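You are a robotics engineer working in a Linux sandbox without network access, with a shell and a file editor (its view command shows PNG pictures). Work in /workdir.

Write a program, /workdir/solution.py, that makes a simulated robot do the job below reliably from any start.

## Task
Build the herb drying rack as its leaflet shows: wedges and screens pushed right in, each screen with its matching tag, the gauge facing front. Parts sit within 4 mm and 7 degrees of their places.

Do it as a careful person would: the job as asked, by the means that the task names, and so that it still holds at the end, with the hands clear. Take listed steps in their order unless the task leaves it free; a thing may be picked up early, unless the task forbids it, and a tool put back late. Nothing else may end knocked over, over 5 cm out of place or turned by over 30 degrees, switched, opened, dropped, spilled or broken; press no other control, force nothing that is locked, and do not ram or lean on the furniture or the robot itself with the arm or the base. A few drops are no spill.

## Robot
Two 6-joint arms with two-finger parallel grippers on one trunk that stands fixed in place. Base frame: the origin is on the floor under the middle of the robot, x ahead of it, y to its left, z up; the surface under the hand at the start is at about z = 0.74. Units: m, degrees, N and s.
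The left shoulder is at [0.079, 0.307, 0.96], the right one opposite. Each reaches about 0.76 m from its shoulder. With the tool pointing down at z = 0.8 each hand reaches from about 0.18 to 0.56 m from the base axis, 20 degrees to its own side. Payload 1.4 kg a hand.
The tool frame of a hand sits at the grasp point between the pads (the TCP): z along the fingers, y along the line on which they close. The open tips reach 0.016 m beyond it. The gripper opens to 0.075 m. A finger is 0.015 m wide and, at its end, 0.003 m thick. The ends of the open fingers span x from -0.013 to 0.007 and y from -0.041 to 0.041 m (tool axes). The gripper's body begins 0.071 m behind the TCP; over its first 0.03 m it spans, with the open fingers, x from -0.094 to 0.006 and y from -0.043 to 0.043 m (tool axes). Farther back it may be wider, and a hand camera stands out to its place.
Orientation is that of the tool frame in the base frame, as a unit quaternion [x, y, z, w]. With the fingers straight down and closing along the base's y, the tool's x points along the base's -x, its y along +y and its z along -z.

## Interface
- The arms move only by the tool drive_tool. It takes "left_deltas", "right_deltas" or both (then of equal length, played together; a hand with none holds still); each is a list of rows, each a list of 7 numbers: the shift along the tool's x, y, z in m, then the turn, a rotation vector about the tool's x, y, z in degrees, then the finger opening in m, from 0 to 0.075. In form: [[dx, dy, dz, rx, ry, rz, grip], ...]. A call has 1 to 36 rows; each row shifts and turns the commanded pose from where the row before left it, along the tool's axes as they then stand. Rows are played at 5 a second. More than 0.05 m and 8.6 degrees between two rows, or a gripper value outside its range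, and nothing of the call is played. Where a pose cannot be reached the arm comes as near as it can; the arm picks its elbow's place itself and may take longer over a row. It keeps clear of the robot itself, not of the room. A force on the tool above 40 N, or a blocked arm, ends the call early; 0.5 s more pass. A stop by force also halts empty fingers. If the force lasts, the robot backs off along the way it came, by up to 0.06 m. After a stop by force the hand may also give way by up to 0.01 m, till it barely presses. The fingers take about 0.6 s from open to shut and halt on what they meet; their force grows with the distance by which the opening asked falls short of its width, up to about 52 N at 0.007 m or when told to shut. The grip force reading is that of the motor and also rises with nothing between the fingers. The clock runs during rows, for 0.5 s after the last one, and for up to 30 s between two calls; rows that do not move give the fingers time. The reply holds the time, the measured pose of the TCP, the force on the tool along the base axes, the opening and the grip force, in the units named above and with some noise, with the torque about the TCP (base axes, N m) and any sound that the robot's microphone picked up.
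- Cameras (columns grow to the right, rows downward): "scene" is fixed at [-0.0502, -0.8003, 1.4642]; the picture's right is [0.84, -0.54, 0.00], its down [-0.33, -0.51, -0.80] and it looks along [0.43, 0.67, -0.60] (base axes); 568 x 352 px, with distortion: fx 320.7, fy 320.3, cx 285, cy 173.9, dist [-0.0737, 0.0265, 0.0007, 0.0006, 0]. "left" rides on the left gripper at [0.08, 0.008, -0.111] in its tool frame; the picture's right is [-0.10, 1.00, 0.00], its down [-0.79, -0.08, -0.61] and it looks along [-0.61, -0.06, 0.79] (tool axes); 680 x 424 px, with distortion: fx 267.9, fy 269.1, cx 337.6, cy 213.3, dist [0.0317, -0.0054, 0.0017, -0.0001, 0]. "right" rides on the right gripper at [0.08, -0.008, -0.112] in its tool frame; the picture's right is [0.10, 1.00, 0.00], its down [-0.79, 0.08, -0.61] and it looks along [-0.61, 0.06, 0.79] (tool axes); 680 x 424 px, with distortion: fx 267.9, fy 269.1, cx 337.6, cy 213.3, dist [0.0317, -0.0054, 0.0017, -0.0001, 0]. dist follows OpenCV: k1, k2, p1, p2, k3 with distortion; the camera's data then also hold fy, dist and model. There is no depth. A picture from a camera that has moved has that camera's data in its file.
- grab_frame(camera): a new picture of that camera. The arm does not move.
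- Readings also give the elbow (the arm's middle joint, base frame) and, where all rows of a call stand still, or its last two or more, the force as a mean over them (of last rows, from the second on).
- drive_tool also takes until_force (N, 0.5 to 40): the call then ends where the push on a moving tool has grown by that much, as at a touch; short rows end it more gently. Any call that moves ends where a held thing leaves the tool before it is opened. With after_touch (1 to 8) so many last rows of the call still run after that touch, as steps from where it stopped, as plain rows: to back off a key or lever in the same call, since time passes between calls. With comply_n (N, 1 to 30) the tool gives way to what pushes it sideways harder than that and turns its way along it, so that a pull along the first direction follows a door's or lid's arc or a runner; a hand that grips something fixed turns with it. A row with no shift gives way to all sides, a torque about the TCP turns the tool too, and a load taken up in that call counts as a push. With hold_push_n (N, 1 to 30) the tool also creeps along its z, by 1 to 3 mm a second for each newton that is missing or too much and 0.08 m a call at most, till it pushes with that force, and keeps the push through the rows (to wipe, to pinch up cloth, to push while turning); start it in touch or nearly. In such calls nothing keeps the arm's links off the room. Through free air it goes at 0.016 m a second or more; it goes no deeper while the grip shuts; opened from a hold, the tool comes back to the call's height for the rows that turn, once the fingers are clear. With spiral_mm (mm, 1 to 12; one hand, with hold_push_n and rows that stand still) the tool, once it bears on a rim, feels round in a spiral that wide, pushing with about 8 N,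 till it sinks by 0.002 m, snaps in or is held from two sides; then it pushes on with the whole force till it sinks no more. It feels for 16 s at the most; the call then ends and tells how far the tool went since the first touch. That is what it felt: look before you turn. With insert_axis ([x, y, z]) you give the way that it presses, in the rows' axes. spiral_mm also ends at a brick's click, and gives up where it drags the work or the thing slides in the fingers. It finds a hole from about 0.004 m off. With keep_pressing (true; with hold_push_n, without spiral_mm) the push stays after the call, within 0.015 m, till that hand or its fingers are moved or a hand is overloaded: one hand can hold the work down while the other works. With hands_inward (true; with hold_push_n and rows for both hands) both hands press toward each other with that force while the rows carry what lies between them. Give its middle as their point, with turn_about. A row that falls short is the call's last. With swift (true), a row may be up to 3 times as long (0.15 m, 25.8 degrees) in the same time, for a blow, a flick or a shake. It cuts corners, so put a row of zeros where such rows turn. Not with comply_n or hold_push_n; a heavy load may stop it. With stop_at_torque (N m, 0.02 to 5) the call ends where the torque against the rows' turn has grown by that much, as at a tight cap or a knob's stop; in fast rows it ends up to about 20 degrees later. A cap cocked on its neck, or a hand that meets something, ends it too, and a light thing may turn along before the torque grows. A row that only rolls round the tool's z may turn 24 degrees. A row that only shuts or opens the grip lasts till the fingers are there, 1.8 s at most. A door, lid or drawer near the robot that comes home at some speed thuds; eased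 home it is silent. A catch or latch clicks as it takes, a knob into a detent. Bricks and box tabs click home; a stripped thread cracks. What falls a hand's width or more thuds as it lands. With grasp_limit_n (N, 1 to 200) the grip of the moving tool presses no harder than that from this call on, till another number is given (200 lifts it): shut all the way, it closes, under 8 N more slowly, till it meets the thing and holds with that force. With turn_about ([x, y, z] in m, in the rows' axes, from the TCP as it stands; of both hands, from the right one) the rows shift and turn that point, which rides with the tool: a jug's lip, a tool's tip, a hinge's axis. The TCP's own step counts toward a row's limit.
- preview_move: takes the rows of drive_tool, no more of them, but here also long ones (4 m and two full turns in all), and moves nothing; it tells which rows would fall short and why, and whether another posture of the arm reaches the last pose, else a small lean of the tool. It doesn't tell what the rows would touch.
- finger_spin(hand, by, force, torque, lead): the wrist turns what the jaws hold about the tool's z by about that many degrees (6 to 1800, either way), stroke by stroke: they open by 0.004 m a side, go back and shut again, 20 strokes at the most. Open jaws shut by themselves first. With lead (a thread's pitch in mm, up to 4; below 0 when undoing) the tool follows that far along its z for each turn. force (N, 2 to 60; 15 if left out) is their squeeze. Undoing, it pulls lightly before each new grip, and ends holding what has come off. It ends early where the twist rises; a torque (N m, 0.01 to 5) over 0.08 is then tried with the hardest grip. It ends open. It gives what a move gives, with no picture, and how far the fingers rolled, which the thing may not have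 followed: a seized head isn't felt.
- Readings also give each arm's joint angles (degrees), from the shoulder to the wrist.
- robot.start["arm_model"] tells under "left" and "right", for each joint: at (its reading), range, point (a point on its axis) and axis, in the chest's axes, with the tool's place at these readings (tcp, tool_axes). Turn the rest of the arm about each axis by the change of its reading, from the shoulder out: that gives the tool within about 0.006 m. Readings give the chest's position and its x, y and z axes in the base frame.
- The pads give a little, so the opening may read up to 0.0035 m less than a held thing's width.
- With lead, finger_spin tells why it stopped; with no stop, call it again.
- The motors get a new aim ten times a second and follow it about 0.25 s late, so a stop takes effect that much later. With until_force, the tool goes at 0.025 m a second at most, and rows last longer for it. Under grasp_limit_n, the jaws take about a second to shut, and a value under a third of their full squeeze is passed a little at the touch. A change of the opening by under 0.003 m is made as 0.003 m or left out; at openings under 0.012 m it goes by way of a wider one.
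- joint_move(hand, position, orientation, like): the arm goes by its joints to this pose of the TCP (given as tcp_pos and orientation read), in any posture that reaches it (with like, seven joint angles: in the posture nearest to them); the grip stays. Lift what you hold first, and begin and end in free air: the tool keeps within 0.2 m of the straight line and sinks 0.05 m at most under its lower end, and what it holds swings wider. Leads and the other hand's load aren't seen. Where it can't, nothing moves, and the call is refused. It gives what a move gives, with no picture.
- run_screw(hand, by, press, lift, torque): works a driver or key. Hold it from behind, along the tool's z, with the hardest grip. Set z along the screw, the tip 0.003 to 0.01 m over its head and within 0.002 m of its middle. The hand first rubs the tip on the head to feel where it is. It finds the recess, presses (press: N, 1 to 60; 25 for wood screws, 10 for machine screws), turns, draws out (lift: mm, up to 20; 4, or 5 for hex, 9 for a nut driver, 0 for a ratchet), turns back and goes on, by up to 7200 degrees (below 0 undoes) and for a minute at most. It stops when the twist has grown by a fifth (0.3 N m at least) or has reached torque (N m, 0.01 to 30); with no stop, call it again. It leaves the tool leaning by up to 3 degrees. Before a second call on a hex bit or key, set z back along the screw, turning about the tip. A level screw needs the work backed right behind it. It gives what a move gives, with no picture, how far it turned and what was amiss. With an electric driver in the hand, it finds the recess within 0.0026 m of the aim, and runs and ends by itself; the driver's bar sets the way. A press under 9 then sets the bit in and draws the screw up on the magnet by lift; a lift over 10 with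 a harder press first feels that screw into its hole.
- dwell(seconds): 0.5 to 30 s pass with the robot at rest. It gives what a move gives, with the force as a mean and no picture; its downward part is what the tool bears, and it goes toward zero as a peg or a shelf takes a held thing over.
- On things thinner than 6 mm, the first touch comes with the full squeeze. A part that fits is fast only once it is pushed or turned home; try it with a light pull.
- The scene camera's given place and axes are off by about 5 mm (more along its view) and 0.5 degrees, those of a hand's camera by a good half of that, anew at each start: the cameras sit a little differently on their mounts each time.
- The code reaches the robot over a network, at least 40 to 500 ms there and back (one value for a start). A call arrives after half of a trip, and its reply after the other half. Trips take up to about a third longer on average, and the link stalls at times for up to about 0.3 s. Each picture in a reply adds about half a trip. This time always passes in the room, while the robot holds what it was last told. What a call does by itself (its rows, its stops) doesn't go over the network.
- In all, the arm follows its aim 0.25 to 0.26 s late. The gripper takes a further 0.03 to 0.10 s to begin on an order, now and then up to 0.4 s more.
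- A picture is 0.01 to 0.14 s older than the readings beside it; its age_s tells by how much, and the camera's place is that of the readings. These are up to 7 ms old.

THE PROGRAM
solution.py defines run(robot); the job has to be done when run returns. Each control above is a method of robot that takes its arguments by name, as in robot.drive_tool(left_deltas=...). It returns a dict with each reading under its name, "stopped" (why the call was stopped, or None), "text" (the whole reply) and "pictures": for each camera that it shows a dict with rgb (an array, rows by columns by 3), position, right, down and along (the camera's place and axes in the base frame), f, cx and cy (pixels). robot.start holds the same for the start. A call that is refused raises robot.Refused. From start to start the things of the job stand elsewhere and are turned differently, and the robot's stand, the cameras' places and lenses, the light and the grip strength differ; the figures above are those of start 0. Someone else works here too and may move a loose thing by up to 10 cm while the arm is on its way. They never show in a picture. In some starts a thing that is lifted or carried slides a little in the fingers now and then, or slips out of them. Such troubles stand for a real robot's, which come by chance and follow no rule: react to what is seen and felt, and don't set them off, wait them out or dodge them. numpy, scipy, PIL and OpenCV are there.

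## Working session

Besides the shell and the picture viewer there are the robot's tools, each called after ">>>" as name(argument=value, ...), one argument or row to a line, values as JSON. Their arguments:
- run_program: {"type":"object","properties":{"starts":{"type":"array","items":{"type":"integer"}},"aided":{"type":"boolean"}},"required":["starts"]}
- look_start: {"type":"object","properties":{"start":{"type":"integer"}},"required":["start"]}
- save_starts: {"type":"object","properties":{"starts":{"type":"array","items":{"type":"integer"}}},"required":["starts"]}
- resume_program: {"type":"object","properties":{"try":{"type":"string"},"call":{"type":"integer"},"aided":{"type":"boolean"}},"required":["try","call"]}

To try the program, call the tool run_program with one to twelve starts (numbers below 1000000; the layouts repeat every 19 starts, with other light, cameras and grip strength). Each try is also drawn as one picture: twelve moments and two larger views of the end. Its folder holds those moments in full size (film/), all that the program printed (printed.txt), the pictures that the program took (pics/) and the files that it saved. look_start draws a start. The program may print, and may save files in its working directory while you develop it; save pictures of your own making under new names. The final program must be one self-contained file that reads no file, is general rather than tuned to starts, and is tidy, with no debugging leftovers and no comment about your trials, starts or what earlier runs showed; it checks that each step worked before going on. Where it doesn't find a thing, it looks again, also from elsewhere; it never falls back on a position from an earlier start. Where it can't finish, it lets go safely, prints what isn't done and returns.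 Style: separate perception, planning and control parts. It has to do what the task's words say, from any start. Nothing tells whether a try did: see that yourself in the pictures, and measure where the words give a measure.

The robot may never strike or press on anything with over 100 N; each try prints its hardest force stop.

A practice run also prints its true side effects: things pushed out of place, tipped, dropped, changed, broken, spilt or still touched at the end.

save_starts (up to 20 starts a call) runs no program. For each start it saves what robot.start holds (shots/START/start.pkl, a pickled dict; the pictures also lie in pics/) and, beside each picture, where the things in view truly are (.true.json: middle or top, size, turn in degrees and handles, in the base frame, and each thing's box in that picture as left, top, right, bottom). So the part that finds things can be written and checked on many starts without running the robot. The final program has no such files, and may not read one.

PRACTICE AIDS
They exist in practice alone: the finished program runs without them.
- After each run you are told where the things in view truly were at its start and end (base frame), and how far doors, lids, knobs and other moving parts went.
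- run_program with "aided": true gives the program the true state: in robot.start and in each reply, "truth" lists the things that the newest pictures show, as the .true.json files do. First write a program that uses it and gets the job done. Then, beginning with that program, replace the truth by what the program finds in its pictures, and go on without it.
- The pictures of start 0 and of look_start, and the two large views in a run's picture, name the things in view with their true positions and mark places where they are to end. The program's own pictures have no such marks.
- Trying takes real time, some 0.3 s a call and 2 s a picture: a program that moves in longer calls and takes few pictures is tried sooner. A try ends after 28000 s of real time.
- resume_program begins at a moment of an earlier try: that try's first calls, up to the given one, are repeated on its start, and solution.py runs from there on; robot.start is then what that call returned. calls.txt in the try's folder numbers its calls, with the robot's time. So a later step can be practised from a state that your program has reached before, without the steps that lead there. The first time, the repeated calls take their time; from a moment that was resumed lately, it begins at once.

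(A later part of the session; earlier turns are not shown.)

>>> run_program(
  starts=[209,210,212,213,215,216,217,218,219,222,223,226],
)

```text
start 209: the program ran to its end; ended at 1824 s after 726 calls; force stops 0; side effects: none; picture: runs/050_start209/film.png
truly, at the start (base frame, m): side frame middle [0.575, 0.26, 0.872], turned -95.0 degrees; side frame middle [0.57, 0.208, 0.872], turned 85.0 degrees; top bar middle [0.474, -0.455, 0.76], turned -5.0 degrees; wedge key middle [0.4, -0.573, 0.752], turned 117.0 degrees; wedge key middle [0.257, -0.479, 0.764], turned 27.0 degrees; humidity gauge middle [0.498, -0.523, 0.788], turned -95.0 degrees; nettle screen middle [0.357, -0.32, 0.76], turned -95.0 degrees; nettle tag middle [0.366, 0.22, 0.771], turned -95.0 degrees; calendula screen middle [0.551, 0.075, 0.76], turned -95.0 degrees; calendula tag middle [0.371, 0.282, 0.771], turned -95.0 degrees; lavender screen middle [0.392, 0.089, 0.76], turned -95.0 degrees; lavender tag middle [0.435, 0.214, 0.771], turned -95.0 degrees; chamomile screen middle [0.516, -0.334, 0.76], turned -95.0 degrees; chamomile tag middle [0.441, 0.276, 0.771], turned -95.0 degrees; teal work board middle [0.452, -0.122, 0.757], turned -95.0 degrees; rack base middle [0.527, -0.129, 0.765], turned -95.0 degrees
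truly, at the end (base frame, m): side frame middle [0.533, -0.059, 0.876], turned -95.0 degrees; side frame middle [0.521, -0.199, 0.876], turned 85.0 degrees; top bar middle [0.527, -0.129, 0.964], turned 85.0 degrees; wedge key middle [0.533, -0.057, 0.985], turned -95.0 degrees; wedge key middle [0.521, -0.201, 0.985], turned 85.0 degrees; humidity gauge middle [0.526, -0.129, 0.99], turned -93.0 degrees; nettle screen middle [0.509, -0.127, 0.808], turned -95.0 degrees; nettle tag middle [0.465, -0.079, 0.819], turned -94.0 degrees; calendula screen middle [0.51, -0.128, 0.846], turned -95.0 degrees; calendula tag middle [0.465, -0.08, 0.857], turned -96.0 degrees; lavender screen middle [0.51, -0.126, 0.884], turned -95.0 degrees; lavender tag middle [0.466, -0.078, 0.895], turned -95.0 degrees; chamomile screen middle [0.51, -0.128, 0.922], turned -95.0 degrees; chamomile tag middle [0.466, -0.08, 0.933], turned -95.0 degrees; teal work board middle [0.452, -0.122, 0.757], turned -95.0 degrees; rack base middle [0.527, -0.129, 0.765], turned -95.0 degrees
The rack is built.

start 210: the program ran to its end; ended at 1178 s after 504 calls; force stops 0; side effects: none; picture: runs/050_start210/film.png
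truly, at the start (base frame, m): side frame middle [0.495, 0.283, 0.872], turned -90.0 degrees; side frame middle [0.496, 0.231, 0.872], turned 90.0 degrees; top bar middle [0.398, -0.528, 0.76], turned 117.0 degrees; wedge key middle [0.217, -0.454, 0.747], turned -32.0 degrees; wedge key middle [0.279, -0.533, 0.764], turned 67.0 degrees; humidity gauge middle [0.486, -0.503, 0.788], turned -90.0 degrees; nettle screen middle [0.328, -0.313, 0.76], turned -90.0 degrees; nettle tag middle [0.291, 0.226, 0.771], turned -90.0 degrees; calendula screen middle [0.488, 0.097, 0.76], turned -90.0 degrees; calendula tag middle [0.29, 0.288, 0.771], turned -90.0 degrees; lavender screen middle [0.328, 0.097, 0.76], turned -90.0 degrees; lavender tag middle [0.361, 0.226, 0.771], turned -90.0 degrees; chamomile screen middle [0.488, -0.313, 0.76], turned -90.0 degrees; chamomile tag middle [0.36, 0.288, 0.771], turned -90.0 degrees; teal work board middle [0.406, -0.108, 0.757], turned -90.0 degrees; rack base middle [0.481, -0.108, 0.765], turned -90.0 degrees
truly, at the end (base frame, m): side frame middle [0.48, -0.179, 0.876], turned 90.0 degrees; side frame middle [0.678, 0.138, 0.752], turned -164.0 degrees; top bar middle [0.398, -0.529, 0.76], turned 117.0 degrees; humidity gauge middle [0.486, -0.504, 0.788], turned -90.0 degrees; nettle screen middle [0.328, -0.314, 0.76], turned -90.0 degrees; calendula screen middle [0.482, 0.084, 0.76], turned -95.0 degrees; lavender screen middle [0.328, 0.096, 0.76], turned -90.0 degrees; chamomile screen middle [0.488, -0.314, 0.76], turned -90.0 degrees; plantain salve tin middle [0.331, -0.739, 0.749], turned -90.0 degrees; teal work board middle [0.406, -0.109, 0.757], turned -90.0 degrees; rack base middle [0.481, -0.109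, 0.765], turned -90.0 degrees; wrapped soap middle [0.491, -0.769, 0.749], turned -6.0 degrees
Setback: the side frame isn't where it was
Setback: the left arm has not arrived
Setback: the left arm was stopped: stopped in row 35 (left hand): the arm was blocked; the commanded pose is now the measured one
Setback: the side frame isn't where it was
Setback: the left arm has not arrived
Setback: the left hand doesn't get to its place
Setback: no way was found to handle the side frame
Setback: no way was found to handle the side frame
Setback: no way was found to handle the side frame
Setback: no way was found to handle the side frame
Setback: no way was found to handle the side frame
Setback: no way was found to handle the side frame
Setback: no way was found to handle the side frame
Setback: no way was found to handle the side frame
Setback: no way was found to handle the side frame
Setback: no way was found to handle the side frame
Setback: no way was found to handle the side frame
Setback: no way was found to handle the side frame
Setback: no way was found to handle the side frame
Not done, or not seen to be right: left frame, top bar, right wedge, left wedge, nettle screen, nettle tag, calendula screen, calendula tag, lavender screen, lavender tag, chamomile screen, chamomile tag, gauge

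start 212: the program ran to its end; ended at 1734 s after 809 calls; force stops 0; side effects: none; picture: runs/050_start212/film.png
truly, at the start (base frame, m): side frame middle [0.584, 0.355, 0.872], turned -90.0 degrees; side frame middle [0.584, 0.303, 0.872], turned 90.0 degrees; top bar middle [0.546, -0.366, 0.76], turned 0.0 degrees; wedge key middle [0.474, -0.067, 0.764], turned 81.0 degrees; wedge key middle [0.474, -0.452, 0.764], turned 31.0 degrees; humidity gauge middle [0.577, -0.431, 0.788], turned -90.0 degrees; nettle screen middle [0.419, -0.184, 0.76], turned -1.0 degrees; nettle tag middle [0.379, 0.298, 0.771], turned -90.0 degrees; calendula screen middle [0.577, 0.169, 0.76], turned -90.0 degrees; calendula tag middle [0.379, 0.36, 0.771], turned -90.0 degrees; lavender screen middle [0.417, 0.169, 0.76], turned -90.0 degrees; lavender tag middle [0.449, 0.298, 0.771], turned -90.0 degrees; chamomile screen middle [0.578, -0.241, 0.76], turned -90.0 degrees; chamomile tag middle [0.449, 0.36, 0.771], turned -90.0 degrees; teal work board middle [0.495, -0.036, 0.757], turned -90.0 degrees; rack base middle [0.57, -0.036, 0.765], turned -90.0 degrees
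truly, at the end (base frame, m): side frame middle [0.571, 0.034, 0.876], turned -90.0 degrees; side frame middle [0.571, -0.106, 0.876], turned 90.0 degrees; top bar middle [0.571, -0.035, 0.964], turned 90.0 degrees; wedge key middle [0.571, -0.107, 0.985], turned 90.0 degrees; wedge key middle [0.57, 0.037, 0.985], turned -90.0 degrees; humidity gauge middle [0.572, -0.035, 0.99], turned -89.0 degrees; nettle screen middle [0.553, -0.037, 0.808], turned -90.0 degrees; nettle tag middle [0.505, 0.007, 0.819], turned -90.0 degrees; calendula screen middle [0.553, -0.036, 0.846], turned -90.0 degrees; calendula tag middle [0.505, 0.008, 0.857], turned -91.0 degrees; lavender screen middle [0.554, -0.036, 0.884], turned -90.0 degrees; lavender tag middle [0.505, 0.008, 0.895], turned -90.0 degrees; chamomile screen middle [0.554, -0.036, 0.922], turned -90.0 degrees; chamomile tag middle [0.506, 0.007, 0.933], turned -90.0 degrees; teal work board middle [0.495, -0.036, 0.757], turned -90.0 degrees; rack base middle [0.57, -0.036, 0.765], turned -90.0 degrees
The rack is built.

start 213: the program ran to its end; ended at 1827 s after 895 calls; force stops 0; side effects: none; picture: runs/050_start213/film.png
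truly, at the start (base frame, m): side frame middle [0.575, 0.399, 0.872], turned -92.0 degrees; side frame middle [0.573, 0.347, 0.872], turned 88.0 degrees; top bar middle [0.359, -0.396, 0.76], turned -172.0 degrees; wedge key middle [0.338, -0.034, 0.764], turned 64.0 degrees; wedge key middle [0.578, -0.452, 0.747], turned 8.0 degrees; humidity gauge middle [0.542, -0.3, 0.783], turned -14.0 degrees; nettle screen middle [0.386, -0.19, 0.76], turned -92.0 degrees; nettle tag middle [0.368, 0.35, 0.771], turned -92.0 degrees; calendula screen middle [0.561, 0.214, 0.76], turned -92.0 degrees; calendula tag middle [0.37, 0.412, 0.771], turned -92.0 degrees; lavender screen middle [0.384, 0.212, 0.76], turned -119.0 degrees; lavender tag middle [0.438, 0.347, 0.771], turned -92.0 degrees; chamomile screen middle [0.546, -0.196, 0.76], turned -92.0 degrees; chamomile tag middle [0.44, 0.409, 0.771], turned -92.0 degrees; plantain salve tin middle [0.373, -0.616, 0.749], turned -92.0 degrees; teal work board middle [0.471, 0.012, 0.757], turned -92.0 degrees
truly, at the end (base frame, m): side frame middle [0.549, 0.079, 0.876], turned -92.0 degrees; side frame middle [0.544, -0.061, 0.876], turned 88.0 degrees; top bar middle [0.546, 0.009, 0.964], turned -92.0 degrees; wedge key middle [0.544, -0.063, 0.985], turned 88.0 degrees; wedge key middle [0.549, 0.081, 0.985], turned -92.0 degrees; humidity gauge middle [0.546, 0.009, 0.99], turned -92.0 degrees; nettle screen middle [0.529, 0.009, 0.808], turned -92.0 degrees; nettle tag middle [0.482, 0.055, 0.819], turned -92.0 degrees; calendula screen middle [0.529, 0.009, 0.846], turned -93.0 degrees; calendula tag middle [0.483, 0.055, 0.857], turned -94.0 degrees; lavender screen middle [0.529, 0.009, 0.884], turned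 -92.0 degrees; lavender tag middle [0.483, 0.055, 0.895], turned -92.0 degrees; chamomile screen middle [0.529, 0.009, 0.922], turned -92.0 degrees; chamomile tag middle [0.483, 0.055, 0.933], turned -92.0 degrees; teal work board middle [0.471, 0.012, 0.757], turned -92.0 degrees; rack base middle [0.546, 0.009, 0.765], turned -92.0 degrees
Setback: no way was found to handle the wedge
The rack is built.

start 215: the program ran to its end; ended at 1683 s after 765 calls; force stops 0; side effects: none; picture: runs/050_start215/film.png
truly, at the start (base frame, m): side frame middle [0.525, 0.359, 0.872], turned -90.0 degrees; side frame middle [0.525, 0.307, 0.872], turned 90.0 degrees; top bar middle [0.488, -0.362, 0.76], turned 0.0 degrees; wedge key middle [0.282, -0.051, 0.764], turned -177.0 degrees; wedge key middle [0.363, -0.459, 0.764], turned -5.0 degrees; humidity gauge middle [0.518, -0.427, 0.788], turned -90.0 degrees; nettle screen middle [0.36, -0.238, 0.76], turned -90.0 degrees; nettle tag middle [0.32, 0.301, 0.771], turned -90.0 degrees; calendula screen middle [0.518, 0.173, 0.76], turned -90.0 degrees; calendula tag middle [0.32, 0.363, 0.771], turned -90.0 degrees; lavender screen middle [0.358, 0.172, 0.76], turned -90.0 degrees; lavender tag middle [0.39, 0.301, 0.771], turned -90.0 degrees; chamomile screen middle [0.52, -0.237, 0.76], turned -90.0 degrees; chamomile tag middle [0.39, 0.363, 0.771], turned -90.0 degrees; teal work board middle [0.437, -0.032, 0.757], turned -90.0 degrees; rack base middle [0.512, -0.032, 0.765], turned -90.0 degrees
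truly, at the end (base frame, m): side frame middle [0.512, 0.038, 0.876], turned -90.0 degrees; side frame middle [0.513, -0.102, 0.876], turned 90.0 degrees; top bar middle [0.512, -0.033, 0.964], turned 90.0 degrees; wedge key middle [0.511, 0.039, 0.985], turned -90.0 degrees; wedge key middle [0.512, -0.104, 0.984], turned 90.0 degrees; humidity gauge middle [0.512, -0.033, 0.99], turned -89.0 degrees; nettle screen middle [0.495, -0.033, 0.808], turned -90.0 degrees; nettle tag middle [0.446, 0.011, 0.819], turned -93.0 degrees; calendula screen middle [0.495, -0.032, 0.846], turned -90.0 degrees; calendula tag middle [0.447, 0.012, 0.857], turned -89.0 degrees; lavender screen middle [0.495, -0.032, 0.884], turned -90.0 degrees; lavender tag middle [0.447, 0.012, 0.895], turned -89.0 degrees; chamomile screen middle [0.495, -0.031, 0.922], turned -90.0 degrees; chamomile tag middle [0.447, 0.012, 0.933], turned -89.0 degrees; teal work board middle [0.437, -0.032, 0.757], turned -90.0 degrees; rack base middle [0.512, -0.032, 0.765], turned -90.0 degrees
Setback: the chamomile tag isn't seen in its seat
Setback: the chamomile tag isn't seen in its seat
The rack is built.

start 216: the program ran to its end; ended at 1654 s after 756 calls; force stops 0; side effects: none; picture: runs/050_start216/film.png
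truly, at the start (base frame, m): side frame middle [0.522, 0.252, 0.872], turned -91.0 degrees; side frame middle [0.522, 0.2, 0.872], turned 89.0 degrees; top bar middle [0.475, -0.469, 0.76], turned -1.0 degrees; wedge key middle [0.332, -0.211, 0.764], turned 18.0 degrees; wedge key middle [0.541, -0.531, 0.764], turned -153.0 degrees; humidity gauge middle [0.334, -0.581, 0.758], turned -13.0 degrees; nettle screen middle [0.335, -0.342, 0.76], turned -165.0 degrees; nettle tag middle [0.317, 0.197, 0.771], turned -91.0 degrees; calendula screen middle [0.513, 0.066, 0.76], turned -91.0 degrees; calendula tag middle [0.317, 0.259, 0.771], turned -91.0 degrees; lavender screen middle [0.353, 0.068, 0.76], turned -91.0 degrees; lavender tag middle [0.387, 0.196, 0.771], turned -91.0 degrees; chamomile screen middle [0.508, -0.344, 0.76], turned -91.0 degrees; chamomile tag middle [0.387, 0.258, 0.771], turned -91.0 degrees; teal work board middle [0.428, -0.138, 0.757], turned -91.0 degrees; rack base middle [0.503, -0.139, 0.765], turned -91.0 degrees
truly, at the end (base frame, m): side frame middle [0.505, -0.069, 0.876], turned -91.0 degrees; side frame middle [0.503, -0.209, 0.876], turned 89.0 degrees; top bar middle [0.504, -0.139, 0.964], turned 90.0 degrees; wedge key middle [0.504, -0.211, 0.985], turned 90.0 degrees; wedge key middle [0.505, -0.067, 0.985], turned -90.0 degrees; humidity gauge middle [0.504, -0.14, 0.99], turned -89.0 degrees; nettle screen middle [0.486, -0.138, 0.808], turned -91.0 degrees; nettle tag middle [0.439, -0.094, 0.819], turned -91.0 degrees; calendula screen middle [0.487, -0.14, 0.846], turned -91.0 degrees; calendula tag middle [0.439, -0.096, 0.857], turned -91.0 degrees; lavender screen middle [0.486, -0.141, 0.884],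 turned -91.0 degrees; lavender tag middle [0.438, -0.097, 0.895], turned -91.0 degrees; chamomile screen middle [0.487, -0.141, 0.922], turned -90.0 degrees; chamomile tag middle [0.439, -0.096, 0.933], turned -91.0 degrees; teal work board middle [0.428, -0.138, 0.757], turned -91.0 degrees; rack base middle [0.503, -0.139, 0.765], turned -91.0 degrees
Setback: the left arm was stopped: out of reach
The rack is built.

start 217: the program ran to its end; ended at 2010 s after 833 calls; force stops 0; side effects: none; picture: runs/050_start217/film.png
truly, at the start (base frame, m): side frame middle [0.604, 0.313, 0.872], turned -95.0 degrees; side frame middle [0.599, 0.262, 0.872], turned 85.0 degrees; top bar middle [0.498, -0.401, 0.76], turned -5.0 degrees; wedge key middle [0.303, -0.446, 0.764], turned 130.0 degrees; wedge key middle [0.633, -0.442, 0.747], turned -90.0 degrees; humidity gauge middle [0.526, -0.514, 0.771], turned -101.0 degrees; nettle screen middle [0.382, -0.265, 0.76], turned -95.0 degrees; nettle tag middle [0.395, 0.276, 0.771], turned -95.0 degrees; calendula screen middle [0.579, 0.129, 0.76], turned -95.0 degrees; calendula tag middle [0.401, 0.337, 0.771], turned -95.0 degrees; lavender screen middle [0.42, 0.144, 0.76], turned -95.0 degrees; lavender tag middle [0.465, 0.269, 0.771], turned -95.0 degrees; chamomile screen middle [0.542, -0.279, 0.76], turned -95.0 degrees; chamomile tag middle [0.47, 0.331, 0.771], turned -95.0 degrees; teal work board middle [0.479, -0.068, 0.757], turned -95.0 degrees; rack base middle [0.553, -0.075, 0.765], turned -95.0 degrees
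truly, at the end (base frame, m): side frame middle [0.56, -0.005, 0.876], turned -95.0 degrees; side frame middle [0.548, -0.145, 0.876], turned 85.0 degrees; top bar middle [0.553, -0.075, 0.964], turned 85.0 degrees; wedge key middle [0.547, -0.145, 0.985], turned 85.0 degrees; wedge key middle [0.56, -0.003, 0.985], turned -95.0 degrees; humidity gauge middle [0.553, -0.074, 0.99], turned -95.0 degrees; nettle screen middle [0.537, -0.074, 0.808], turned -95.0 degrees; nettle tag middle [0.493, -0.026, 0.819], turned -95.0 degrees; calendula screen middle [0.537, -0.074, 0.846], turned -95.0 degrees; calendula tag middle [0.493, -0.025, 0.857], turned -94.0 degrees; lavender screen middle [0.536, -0.074, 0.884], turned -95.0 degrees; lavender tag middle [0.493, -0.027, 0.895], turned -95.0 degrees; chamomile screen middle [0.537, -0.074, 0.922], turned -95.0 degrees; chamomile tag middle [0.493, -0.026, 0.933], turned -95.0 degrees; teal work board middle [0.479, -0.068, 0.757], turned -95.0 degrees; rack base middle [0.553, -0.075, 0.765], turned -95.0 degrees
Setback: the nettle screen isn't where it was
Setback: the right arm was stopped: out of reach
Setback: there is no free way for the right arm
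The rack is built.

start 218: the program ran to its end; ended at 1702 s after 797 calls; force stops 0; side effects: none; picture: runs/050_start218/film.png
truly, at the start (base frame, m): side frame middle [0.612, 0.331, 0.872], turned -96.0 degrees; side frame middle [0.607, 0.279, 0.872], turned 84.0 degrees; top bar middle [0.496, -0.382, 0.76], turned -6.0 degrees; wedge key middle [0.373, -0.429, 0.764], turned -172.0 degrees; wedge key middle [0.317, -0.476, 0.759], turned 94.0 degrees; humidity gauge middle [0.512, -0.475, 0.783], turned -112.0 degrees; nettle screen middle [0.382, -0.244, 0.76], turned -96.0 degrees; nettle tag middle [0.402, 0.296, 0.771], turned -96.0 degrees; calendula screen middle [0.585, 0.147, 0.76], turned -96.0 degrees; calendula tag middle [0.409, 0.358, 0.771], turned -96.0 degrees; lavender screen middle [0.426, 0.164, 0.76], turned -96.0 degrees; lavender tag middle [0.472, 0.289, 0.771], turned -96.0 degrees; chamomile screen middle [0.542, -0.261, 0.76], turned -96.0 degrees; chamomile tag middle [0.478, 0.35, 0.771], turned -96.0 degrees; teal work board middle [0.481, -0.048, 0.757], turned -96.0 degrees; rack base middle [0.556, -0.056, 0.765], turned -96.0 degrees
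truly, at the end (base frame, m): side frame middle [0.564, 0.013, 0.876], turned -96.0 degrees; side frame middle [0.549, -0.126, 0.876], turned 84.0 degrees; top bar middle [0.557, -0.057, 0.964], turned 84.0 degrees; wedge key middle [0.565, 0.015, 0.985], turned -97.0 degrees; wedge key middle [0.55, -0.127, 0.985], turned 85.0 degrees; humidity gauge middle [0.557, -0.057, 0.99], turned -95.0 degrees; nettle screen middle [0.539, -0.056, 0.808], turned -96.0 degrees; nettle tag middle [0.496, -0.007, 0.819], turned -96.0 degrees; calendula screen middle [0.539, -0.056, 0.846], turned -96.0 degrees; calendula tag middle [0.496, -0.007, 0.857], turned -95.0 degrees; lavender screen middle [0.54, -0.054, 0.884], turned -96.0 degrees; lavender tag middle [0.496, -0.005, 0.895], turned -96.0 degrees; chamomile screen middle [0.539, -0.056, 0.922], turned -96.0 degrees; chamomile tag middle [0.496, -0.006, 0.933], turned -96.0 degrees; rack base middle [0.556, -0.056, 0.765], turned -96.0 degrees; teal work board middle [0.482, -0.048, 0.757], turned -96.0 degrees
The rack is built.

start 219: the program ran to its end; ended at 2038 s after 829 calls; force stops 0; side effects: none; picture: runs/050_start219/film.png
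truly, at the start (base frame, m): side frame middle [0.48, 0.442, 0.872], turned -88.0 degrees; side frame middle [0.482, 0.39, 0.872], turned 92.0 degrees; top bar middle [0.467, -0.28, 0.76], turned 2.0 degrees; wedge key middle [0.297, -0.383, 0.764], turned 163.0 degrees; wedge key middle [0.533, -0.34, 0.764], turned -96.0 degrees; humidity gauge middle [0.5, -0.344, 0.788], turned -88.0 degrees; nettle screen middle [0.335, -0.16, 0.76], turned -88.0 degrees; nettle tag middle [0.277, 0.378, 0.771], turned -88.0 degrees; calendula screen middle [0.479, 0.256, 0.76], turned -88.0 degrees; calendula tag middle [0.275, 0.44, 0.771], turned -88.0 degrees; lavender screen middle [0.319, 0.25, 0.76], turned -88.0 degrees; lavender tag middle [0.347, 0.38, 0.771], turned -88.0 degrees; chamomile screen middle [0.511, -0.142, 0.76], turned 91.0 degrees; chamomile tag middle [0.345, 0.442, 0.771], turned -88.0 degrees; teal work board middle [0.405, 0.048, 0.757], turned -88.0 degrees; rack base middle [0.48, 0.051, 0.765], turned -88.0 degrees
truly, at the end (base frame, m): side frame middle [0.478, 0.121, 0.876], turned -88.0 degrees; side frame middle [0.483, -0.019, 0.876], turned 92.0 degrees; top bar middle [0.481, 0.052, 0.964], turned 92.0 degrees; wedge key middle [0.484, -0.02, 0.985], turned 92.0 degrees; wedge key middle [0.478, 0.123, 0.985], turned -88.0 degrees; humidity gauge middle [0.482, 0.052, 0.99], turned -88.0 degrees; nettle screen middle [0.463, 0.05, 0.808], turned -88.0 degrees; calendula screen middle [0.463, 0.051, 0.846], turned -88.0 degrees; lavender screen middle [0.463, 0.049, 0.884], turned -88.0 degrees; lavender tag middle [0.414, 0.091, 0.895], turned -87.0 degrees; chamomile screen middle [0.463, 0.051, 0.922], turned -88.0 degrees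; chamomile tag middle [0.413, 0.093, 0.933], turned -88.0 degrees; teal work board middle [0.405, 0.048, 0.757], turned -88.0 degrees; rack base middle [0.48, 0.051, 0.765], turned -88.0 degrees
Setback: the wedge isn't where it was
The rack is built.

start 222: the program ran to its end; ended at 1659 s after 784 calls; force stops 0; side effects: none; picture: runs/050_start222/film.png
truly, at the start (base frame, m): side frame middle [0.59, 0.248, 0.872], turned -94.0 degrees; side frame middle [0.586, 0.196, 0.872], turned 86.0 degrees; top bar middle [0.41, -0.529, 0.76], turned -103.0 degrees; wedge key middle [0.314, -0.44, 0.764], turned -100.0 degrees; wedge key middle [0.522, -0.458, 0.764], turned -75.0 degrees; humidity gauge middle [0.525, -0.535, 0.788], turned -94.0 degrees; nettle screen middle [0.381, -0.335, 0.76], turned -94.0 degrees; nettle tag middle [0.381, 0.206, 0.771], turned -94.0 degrees; calendula screen middle [0.569, 0.063, 0.76], turned -94.0 degrees; calendula tag middle [0.386, 0.267, 0.771], turned -94.0 degrees; lavender screen middle [0.409, 0.074, 0.76], turned -94.0 degrees; lavender tag middle [0.451, 0.201, 0.771], turned -94.0 degrees; chamomile screen middle [0.54, -0.346, 0.76], turned -94.0 degrees; chamomile tag middle [0.456, 0.262, 0.771], turned -94.0 degrees; teal work board middle [0.473, -0.136, 0.757], turned -94.0 degrees; rack base middle [0.547, -0.141, 0.765], turned -94.0 degrees
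truly, at the end (base frame, m): side frame middle [0.553, -0.071, 0.876], turned -94.0 degrees; side frame middle [0.543, -0.211, 0.876], turned 86.0 degrees; top bar middle [0.547, -0.141, 0.964], turned 86.0 degrees; wedge key middle [0.542, -0.213, 0.985], turned 86.0 degrees; wedge key middle [0.553, -0.07, 0.985], turned -94.0 degrees; humidity gauge middle [0.547, -0.141, 0.99], turned -93.0 degrees; nettle screen middle [0.531, -0.141, 0.808], turned -94.0 degrees; nettle tag middle [0.486, -0.094, 0.819], turned -94.0 degrees; calendula screen middle [0.53, -0.138, 0.846], turned -94.0 degrees; calendula tag middle [0.485, -0.091, 0.857], turned -94.0 degrees; lavender screen middle [0.531, -0.14, 0.884], turned -94.0 degrees; lavender tag middle [0.486, -0.092, 0.895], turned -94.0 degrees; chamomile screen middle [0.531, -0.138, 0.922], turned -94.0 degrees; chamomile tag middle [0.486, -0.09, 0.933], turned -93.0 degrees; teal work board middle [0.473, -0.136, 0.757], turned -94.0 degrees; rack base middle [0.548, -0.141, 0.765], turned -94.0 degrees
Setback: the chamomile tag isn't where it was
The rack is built.

start 223: the program ran to its end; ended at 2143 s after 918 calls; force stops 0; side effects: none; picture: runs/050_start223/film.png
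truly, at the start (base frame, m): side frame middle [0.527, 0.462, 0.872], turned -89.0 degrees; side frame middle [0.528, 0.41, 0.872], turned 91.0 degrees; top bar middle [0.407, -0.356, 0.76], turned 97.0 degrees; wedge key middle [0.522, -0.249, 0.764], turned 97.0 degrees; wedge key middle [0.483, -0.349, 0.764], turned -152.0 degrees; humidity gauge middle [0.532, -0.324, 0.788], turned -89.0 degrees; nettle screen middle [0.371, -0.137, 0.76], turned -89.0 degrees; nettle tag middle [0.323, 0.401, 0.771], turned -89.0 degrees; calendula screen middle [0.523, 0.276, 0.76], turned -89.0 degrees; calendula tag middle [0.322, 0.463, 0.771], turned -89.0 degrees; lavender screen middle [0.363, 0.273, 0.76], turned -89.0 degrees; lavender tag middle [0.393, 0.402, 0.771], turned -89.0 degrees; chamomile screen middle [0.531, -0.134, 0.76], turned -89.0 degrees; chamomile tag middle [0.392, 0.464, 0.771], turned -89.0 degrees; plantain salve tin middle [0.382, -0.562, 0.749], turned -89.0 degrees; wrapped soap middle [0.542, -0.589, 0.749], turned -5.0 degrees
truly, at the end (base frame, m): side frame middle [0.519, 0.141, 0.876], turned -89.0 degrees; side frame middle [0.522, 0.001, 0.876], turned 91.0 degrees; top bar middle [0.521, 0.071, 0.964], turned 91.0 degrees; wedge key middle [0.522, -0.001, 0.985], turned 91.0 degrees; wedge key middle [0.519, 0.143, 0.985], turned -89.0 degrees; humidity gauge middle [0.52, 0.071, 0.99], turned -87.0 degrees; nettle screen middle [0.503, 0.07, 0.808], turned -89.0 degrees; calendula screen middle [0.503, 0.07, 0.846], turned -89.0 degrees; calendula tag middle [0.454, 0.113, 0.857], turned -89.0 degrees; lavender screen middle [0.503, 0.07, 0.884], turned -89.0 degrees; lavender tag middle [0.454, 0.113, 0.895], turned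 -89.0 degrees; chamomile screen middle [0.503, 0.072, 0.922], turned -89.0 degrees; chamomile tag middle [0.455, 0.115, 0.933], turned -89.0 degrees; rack base middle [0.52, 0.071, 0.765], turned -89.0 degrees; teal work board middle [0.445, 0.069, 0.757], turned -89.0 degrees
Setback: the left arm was stopped: out of reach
Setback: the left arm was stopped: out of reach
Setback: the left arm was stopped: out of reach
Setback: the left arm was stopped: out of reach
The rack is built.

start 226: the program ran to its end; ended at 1860 s after 459 calls; force stops 0; side effects: none; picture: runs/050_start226/film.png
truly, at the start (base frame, m): side frame middle [0.618, 0.338, 0.872], turned -97.0 degrees; side frame middle [0.612, 0.287, 0.872], turned 83.0 degrees; top bar middle [0.496, -0.373, 0.76], turned -7.0 degrees; wedge key middle [0.451, -0.437, 0.764], turned -66.0 degrees; wedge key middle [0.592, -0.456, 0.764], turned -161.0 degrees; humidity gauge middle [0.52, -0.474, 0.783], turned -147.0 degrees; nettle screen middle [0.383, -0.235, 0.76], turned -97.0 degrees; nettle tag middle [0.408, 0.305, 0.771], turned -97.0 degrees; calendula screen middle [0.607, 0.161, 0.76], turned -12.0 degrees; calendula tag middle [0.415, 0.367, 0.771], turned -97.0 degrees; lavender screen middle [0.408, 0.144, 0.76], turned -168.0 degrees; lavender tag middle [0.477, 0.297, 0.771], turned -97.0 degrees; chamomile screen middle [0.542, -0.253, 0.76], turned -97.0 degrees; chamomile tag middle [0.485, 0.359, 0.771], turned -97.0 degrees; teal work board middle [0.484, -0.04, 0.757], turned -97.0 degrees; rack base middle [0.559, -0.048, 0.765], turned -97.0 degrees
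truly, at the end (base frame, m): side frame middle [0.574, -0.141, 0.952], turned -165.0 degrees; side frame middle [0.554, -0.12, 0.876], turned 85.0 degrees; top bar middle [0.496, -0.373, 0.76], turned -7.0 degrees; wedge key middle [0.451, -0.437, 0.764], turned -66.0 degrees; wedge key middle [0.592, -0.456, 0.764], turned -161.0 degrees; humidity gauge middle [0.52, -0.474, 0.783], turned -147.0 degrees; nettle screen middle [0.384, -0.235, 0.76], turned -97.0 degrees; nettle tag middle [0.408, 0.305, 0.771], turned -97.0 degrees; calendula screen middle [0.607, 0.161, 0.76], turned -12.0 degrees; calendula tag middle [0.415, 0.367, 0.771], turned -97.0 degrees; lavender screen middle [0.408, 0.144, 0.76], turned -168.0 degrees; lavender tag middle [0.477, 0.297, 0.771], turned -97.0 degrees; chamomile screen middle [0.542, -0.253, 0.76], turned -97.0 degrees; chamomile tag middle [0.485, 0.359, 0.771], turned -97.0 degrees; plantain salve tin middle [0.338, -0.658, 0.749], turned -97.0 degrees; teal work board middle [0.484, -0.04, 0.757], turned -97.0 degrees
Setback: the side frame isn't where it was
Setback: the left arm was stopped: stopped in row 36 (left hand): the held thing left the tool; the commanded pose is now the measured one
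Setback: the left hand doesn't get to its place
Setback: the side frame isn't where it was
Setback: the side frame was not found
Setback: the side frame was not found
Setback: the fingers did not close on the side frame
Setback: the right arm can't make way
Setback: the right arm can't make way
Setback: the right arm can't make way
Setback: the right arm can't make way
Setback: the right arm can't make way
Setback: the right arm can't make way
Setback: the right arm can't make way
Setback: the right arm can't make way
Setback: the right arm can't make way
Setback: the right arm can't make way
Setback: the right arm can't make way
Setback: the right arm can't make way
Setback: the right arm can't make way
Setback: the right arm can't make way
Setback: the right arm can't make way
Setback: the right arm can't make way
Setback: the right arm can't make way
Setback: the right arm can't make way
Setback: the right arm can't make way
Setback: the right arm can't make way
Setback: the right arm can't make way
Setback: the right arm can't make way
Setback: the right arm can't make way
Setback: the right arm can't make way
Setback: the right arm can't make way
Setback: the right arm can't make way
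Setback: the right arm can't make way
Setback: the right arm can't make way
Setback: the right arm can't make way
Setback: the right arm can't make way
Setback: the right arm can't make way
Setback: the right arm can't make way
Setback: the right arm can't make way
Not done, or not seen to be right: left frame, top bar, right wedge, left wedge, nettle screen, nettle tag, calendula screen, calendula tag, lavender screen, lavender tag, chamomile screen, chamomile tag, gauge, clearing the hands
```

View /workdir/runs/050_start210/film.png

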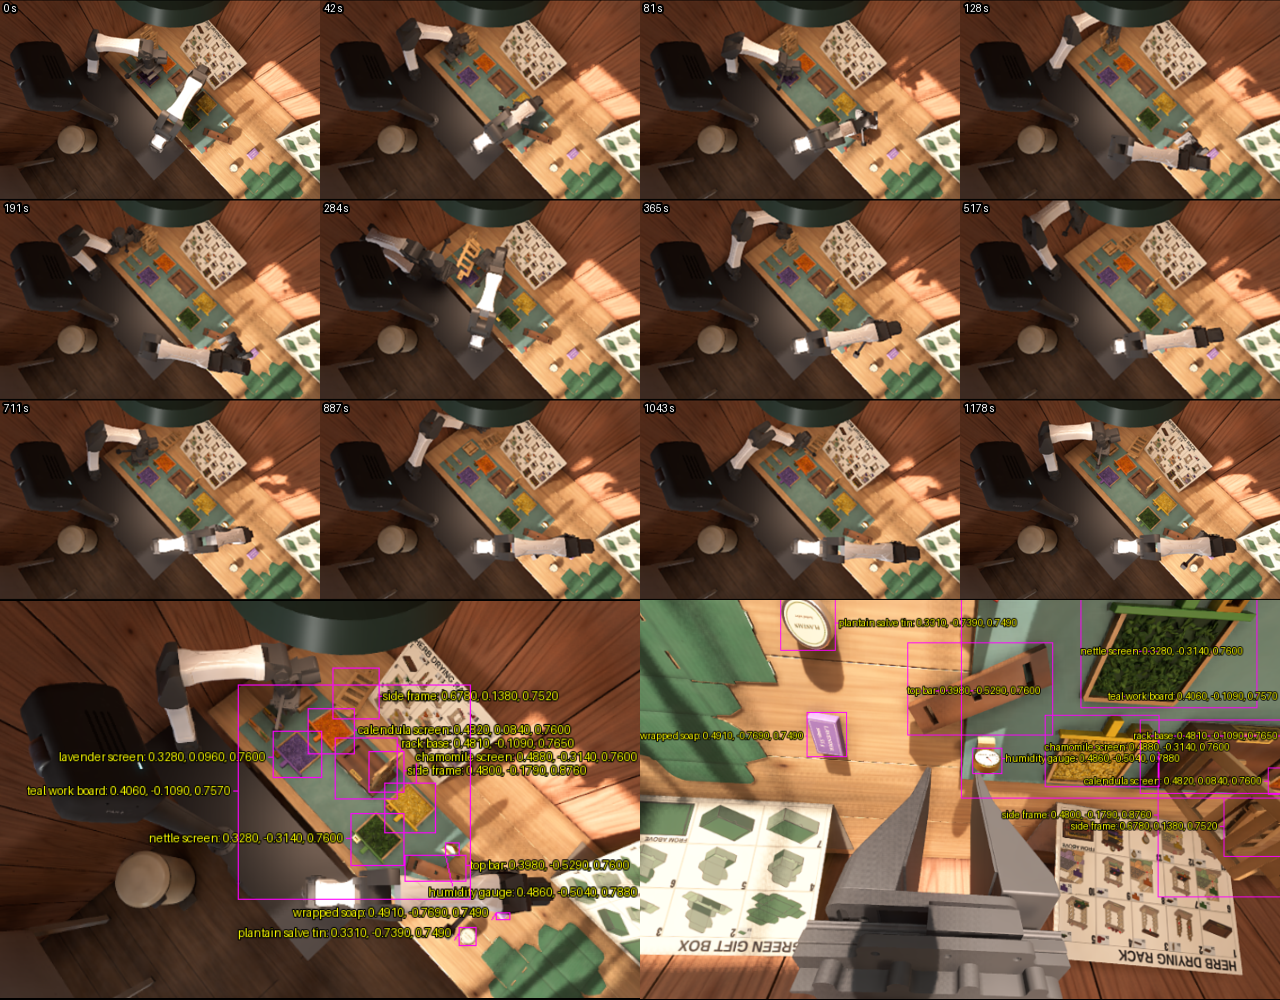

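View /workdir/runs/050_start226/film.png

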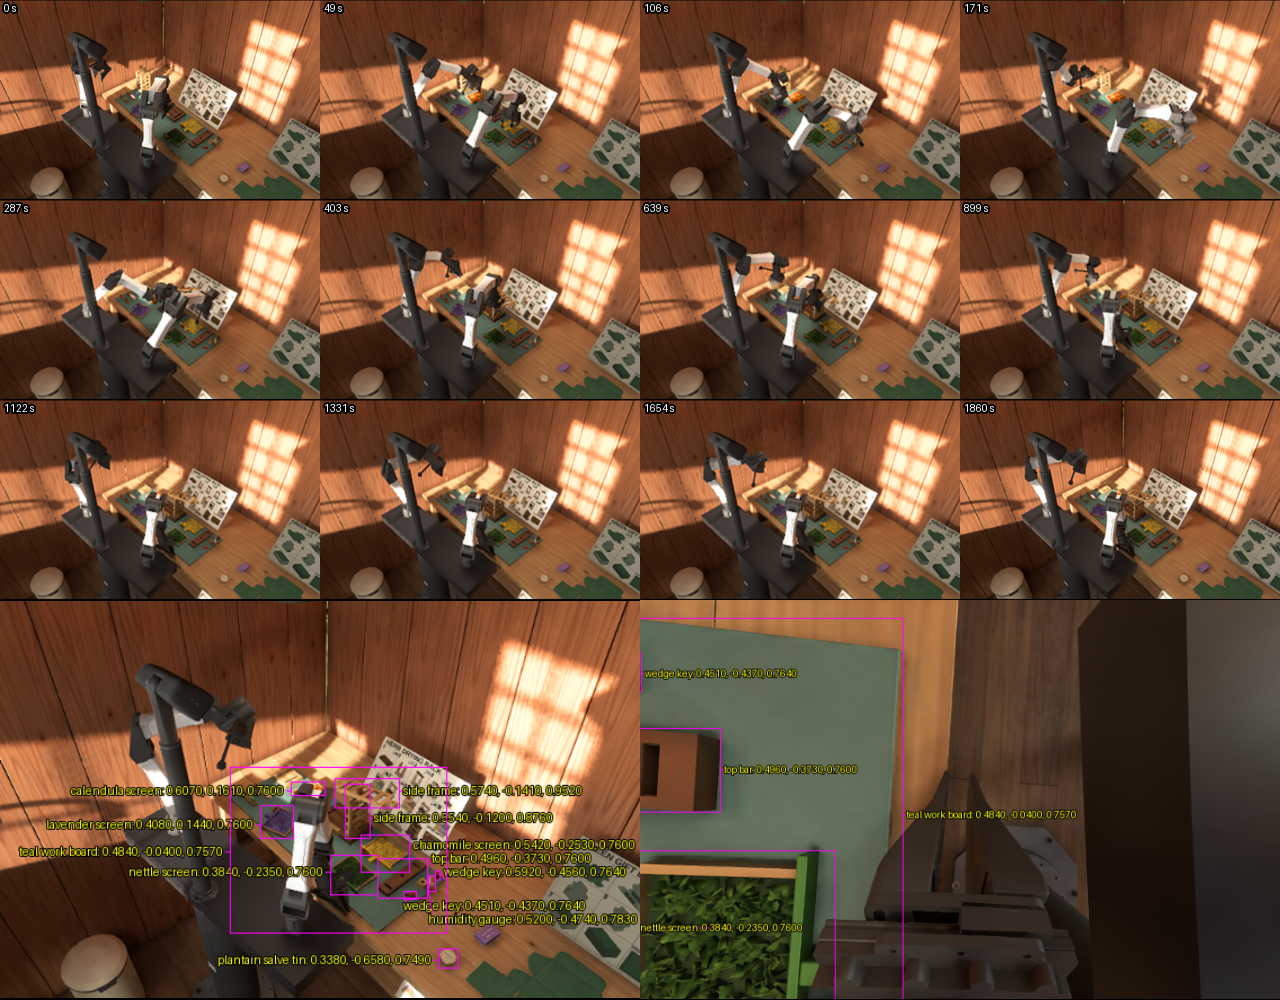

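```bash
cd /workdir; ls runs/050_start210 runs/050_start210/pics | head -30; cat src/74_handle.py
```

```text
runs/050_start210:
calls.txt
film
film.png
pics
printed.txt
solution.py

runs/050_start210/pics:
000_left.json
000_left.png
000_right.json
000_right.png
000_scene.json
000_scene.png
003_left.json
003_left.png
004_right.json
004_right.png
007_left.json
007_left.png
010_right.json
010_right.png
012_left.json
012_left.png
015_right.json
015_right.png
017_left.json
017_left.png
020_right.json
# ==================================================================================================
# Task: taking, carrying and fitting parts
# ==================================================================================================

FINGERTIPS = np.array([[0, 0, 10]]) * MM
NUDGED = spread((1.2, 1.2, 0.2), (0.2, 0.2, 1.5))
SET_DOWN = spread((2.5, 2.5, 0.2), (0.2, 0.2, 2))
SHAKEN = spread(0.2, 0.15)
SEEKING_FORCE, SEATING_FORCE = 0.8, 3.0     # newtons
SQUEEZES = (5, 8, 11, 15, 19, 24, 30, 38, NO_FORCE_LIMIT)
ENTERED = 3 * MM                            # a part that is this far past the mouth has found its way in
AT_THE_END = 1.5 * MM
OFF_COURSE = 4.5 * MM


def grip_spread(part):
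    return LIGHT_GRIP if part.shape.small else FRESH_GRIP


class Handler:
    """Moves single parts."""

    def __init__(self, scout):
        self.scout, self.rig, self.world = scout, scout.rig, scout.world

    def reach(self, part, transfer):
        """Brings the open fingers round a part."""
        arm, rig, opening = transfer.arm, self.rig, transfer.grip.width + SPARE_OPENING
        postures, in_part = arm.joints_for(transfer.source.tool_poses(transfer.grip)), invert(part.pose) @ transfer.source.pose
        rig.set_fingers(arm, min(rig.orders[arm].opening, opening))
        rig.travel(arm, postures[0], postures)
        rig.set_fingers(arm, opening)
        self.world.estimate.loosen(part, SHAKEN if part.parent else NUDGED, make_pose(part.centre))
        if part.parent is not None:
            self.scout.look(arm)
        elif not self.scout.still_lies(arm, part):
            self.world.lose(part)
            raise Setback(f"the {part.name} isn't where it was")
        tool = part.pose @ in_part @ transfer.grip.tool
        rig.settle(arm, tool @ make_pose(-0.8 * transfer.grip.approach * Z), FINGERTIPS, 1.8 * MM, tool[:3, 2])
        rig.settle(arm, tool, FINGERTIPS, 1 * MM)

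    def grasp(self, part, transfer):
        arm, grip = transfer.arm, transfer.grip
        self.reach(part, transfer)
        self.rig.shut_fingers(arm)
        if not self.holds(arm, grip):
            raise Setback(f"the fingers did not close on the {part.name}")
        error = pose_twist(invert(arm.pose @ PAD) @ part.pose @ grip.tool @ PAD) * (1, 0, 1, 0, 1, 0)
        self.world.estimate.reset(part, arm, PAD @ twist_pose(error) @ invert(grip.tool @ PAD), grip_spread(part), arm.pose @ PAD)
        part.grip = grip

    def take(self, part, transfer):
        self.grasp(part, transfer)
        self.rig.settle(transfer.arm, shifted(transfer.arm.pose, transfer.source.out), FINGERTIPS, 4 * MM)
        self.check_grip(part)

    @staticmethod
    def holds(arm, grip):
        return max(grip.width - 4 * MM, grip.width / 3) < arm.opening < grip.width + 2 * MM

    def check_grip(self, part):
        """Measures how a part sits in the fingers, in which it may have slid; returns whether that was plain to see."""
        if not self.holds(part.parent, part.grip):
            raise Setback(f"the {part.name} is no longer in the hand")
        self.world.estimate.loosen(part, 0.5 * grip_spread(part), part.parent.pose @ PAD)
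        return any(self.scout.sees(part.parent, part, TELLING_EXTENT) for _ in range(2))

    def check_way(self, part, station):
        if not workable(self.world, part, station):
            raise Setback(f"the {part.name} has shifted in the fingers")

    def carry(self, part, station):
        """Brings a held part to the free end of a station; returns the postures to be taken there."""
        self.check_way(part, station)
        postures = part.parent.joints_for(station.tool_poses(present_grip(part)[0]))
        self.rig.travel(part.parent, postures[-1], postures)
        return postures

    def observe(self, course, postures):
        """Has both hands' cameras look at a part's tips and at what they go into."""
        world, part, eyes = self.world, course.part, []
        seen = self.check_grip(part)
        other, tips = world.other_arm(part.parent), transform(part.pose, course.tips)
        for holder in course.holders:
            world.estimate.loosen(holder, SHAKEN, holder.pose)
        world.touch_rack()
        while len(eyes) < 3:
            world.doubt_grip(part, seen and len(eyes) <= part.shape.small)
            question = np.vstack([point_rows(tips) @ world.estimate.relative_jacobian(part, holder) for holder in course.holders])
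            worth = measuring_worth(world, {part, *course.holders, world.base}, question)
            self.scout.take_view({other: Space(world, other, other_joints=postures)}, tips.mean(0), (0.13, 0.22), worth, shunned=eyes)
            if self.scout.sees(other, part):
                return
            eyes.append(other.camera.pose[:3, 3])
        if not seen:
            raise Setback(f"the {part.name} isn't seen in the hand")

    def remaining(self, course):
        """How far a part still has to go; where it may have moved its seat, that takes a look."""
        if course.yielding:
            self.world.touch_rack()
            self.scout.look(self.world.other_arm(course.part.parent))
            if course.astray() > OFF_COURSE and course.part.seat is None:
                self.hover(course)
                raise Setback(f"the {course.part.name} has missed its seat")
        return course.remaining()

    def seek(self, course, aside):
        """Tries to get a part's tips into the mouth of its seat, aiming a little aside."""
        arm, rig, push = course.part.parent, self.rig, course.push(SEEKING_FORCE)
        aside = aside - (aside @ course.way) * course.way
        for distance, tolerance in ((HOVER, 2 * MM), (2.5 * MM, 0.8 * MM)):
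            rig.settle(arm, shifted(course.tool(course.mouth + distance), aside), course.held_tips(), tolerance, course.way)
        for radius in (0, 2.5 * MM, 5 * MM):
            inside = shifted(course.tool(course.mouth - ENTERED), aside + course.give() * course.way)
            if radius:
                rig.stir(arm, inside, push, radius)
            else:
                rig.glide(arm, inside, push, step=1.5 * MM, rows=6)
            if self.remaining(course) < course.mouth - ENTERED:
                return True
        return False

    def hover(self, course):
        """Takes a part straight along its way to where it is just clear of its seat."""
        arm, distance = course.part.parent, course.remaining()
        out = (course.pose(course.mouth + HOVER) - course.pose(distance))[:3, 3]
        self.rig.settle(arm, shifted(arm.pose, out), course.held_tips(), 3 * MM)

    def enter(self, course, postures):
        part = course.part
        for doubt in np.array([0, 0.5, 1]) * MM:
            self.observe(course, postures)
            self.check_way(part, course.station)
            if self.seek(course, self.world.rng.normal(0, doubt, 3)):
                return
            self.hover(course)
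        raise Setback(f"the {part.name} does not go in")

    def advance(self, course):
        """Takes a part that has entered as near to the end of its course as it will go."""
        arm, rig, force = course.part.parent, self.rig, SEEKING_FORCE
        while force < SEATING_FORCE + 3 and course.remaining() > AT_THE_END:
            before, push = course.remaining(), course.push(min(force, SEATING_FORCE))
            distance = max(before - 25 * MM, 0.0)
            rig.glide(arm, course.tool(distance), push, step=3 * MM, rows=3)
            if self.remaining(course) > distance + max(AT_THE_END, (before - distance) / 2):
                force += 1
                rig.stir(arm, course.tool(max(course.remaining() - 5 * MM, 0.0)), push, 3 * MM)
        if not course.short:
            rig.glide(arm, course.tool(0.0), course.push(SEATING_FORCE), rows=4)

    def withdraw(self, arm, opening, distance):
        self.rig.set_fingers(arm, opening)
        self.rig.glide(arm, arm.pose @ make_pose(-distance * Z))
        self.world.touch_rack()

    def leave_in_seat(self, course):
        part, arm, short = course.part, course.part.parent, course.short + course.remaining()
        self.rig.relax(arm)
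        assume_seated(self.world, part, course.seat, max(short, 0.0), 1 * MM)
        self.withdraw(arm, arm.opening + SPARE_OPENING, part.grip.approach)
        self.scout.look(arm)

    def insert(self, part, station):
        postures = self.carry(part, station)
        course = Course(self.world, part, station)
        if part.kind.slack:
            self.observe(course, postures)
            self.hover(course)
        self.enter(course, postures)
        self.advance(course)
        if course.remaining() > course.mouth / 3:
            self.hover(course)
            raise Setback(f"the {part.name} is stuck on its way in")
        self.leave_in_seat(course)

    def set_down(self, part, station):
        arm, rig = part.parent, self.rig
        self.carry(part, station)
        self.check_grip(part)
        corners = transform(part.value, part.shape.corners)
        rig.settle(arm, shifted(station.pose, 3 * MM * Z) @ invert(part.value), corners, 1 * MM)
        rig.glide(arm, station.pose @ invert(part.value), (corners.mean(0), -SEEKING_FORCE * Z), rows=4)
        rig.relax(arm)
        self.world.estimate.reset(part, None, shifted(station.pose, (part.pose - station.pose)[:3, 3] * (1, 1, 0)), SET_DOWN)
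        self.withdraw(arm, arm.opening + SPARE_OPENING, part.grip.approach)
        if not self.scout.sees(arm, part):
            self.world.lose(part)

    def hand_over(self, part, onward):
        giver, approach = part.parent, onward.source.approach(part.grip)
        self.carry(part, onward.source)
        if not self.check_grip(part) and not part.shape.small:
            self.scout.find_in_hand(part)
            if gap_between(part.pose, onward.source.pose)[0] > HANDS_APART:
                raise Setback(f"the {part.name} has shifted in the fingers")
        self.grasp(part, replace(onward, source=replace(onward.source, pose=part.pose)))
        self.rig.relax(giver)
        self.withdraw(giver, giver.opening + SPARE_OPENING, approach)
        self.check_grip(part)

    def move(self, part, transfer):
        """Makes a transfer, and those after it, till the part is let go."""
        if not part.held:
            self.take(part, transfer)
        while transfer.target.in_air:
            transfer = transfer.onward
            self.hand_over(part, transfer)
        (self.insert if transfer.target.seat else self.set_down)(part, transfer.target)

    def shove(self, arm, stroke):
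        """Makes a stroke with shut fingers, whose tips keep lightly to the ground."""
        rig, postures = self.rig, arm.joints_for(stroke)
        rig.set_fingers(arm, 0.0)
        rig.travel(arm, postures[0], postures)
        self.scout.look(arm)
        rig.settle(arm, stroke[1], FINGERTIPS, 1.5 * MM)
        for tool in stroke[1:-1]:
            rig.glide(arm, tool, (FINGERTIPS[0], -SEATING_FORCE * Z), step=3 * MM, rows=3)
        rig.glide(arm, stroke[-1])

    def push_home(self, part, transfer):
        self.grasp(part, transfer)
        self.scout.look(transfer.arm)
        course = Course(self.world, part, transfer.target)
        self.rig.glide(transfer.arm, course.tool(max(course.remaining(), 0.0)), rows=3)
        self.advance(course)
        self.leave_in_seat(course)

    def squeeze_home(self, part, transfer):
        """Closes the fingers on a wedge's head and the tenon that it goes through, and keeps the rack
        upright by them.  The force rises slowly, as a sudden one tips the wedge and jams it."""
        arm, rig = transfer.arm, self.rig
        self.reach(part, transfer)
        for force in SQUEEZES:
            rig.shut_fingers(arm, force)
            short = max(arm.opening - WEDGED_WIDTH, 0.0)
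            assume_seated(self.world, part, part.seat, short, 1 * MM + short / 4)
            upright = transfer.target.pose @ make_pose(-short / 2 * part.kind.way) @ transfer.grip.tool
            rig.glide(arm, upright, (FINGERTIPS[0], -SEEKING_FORCE * Z))
        rig.shut_fingers(arm, SQUEEZES[1])
        rig.settle(arm, upright, FINGERTIPS, 1 * MM)
        rig.relax(arm)
        self.withdraw(arm, transfer.grip.width, transfer.grip.approach)
```

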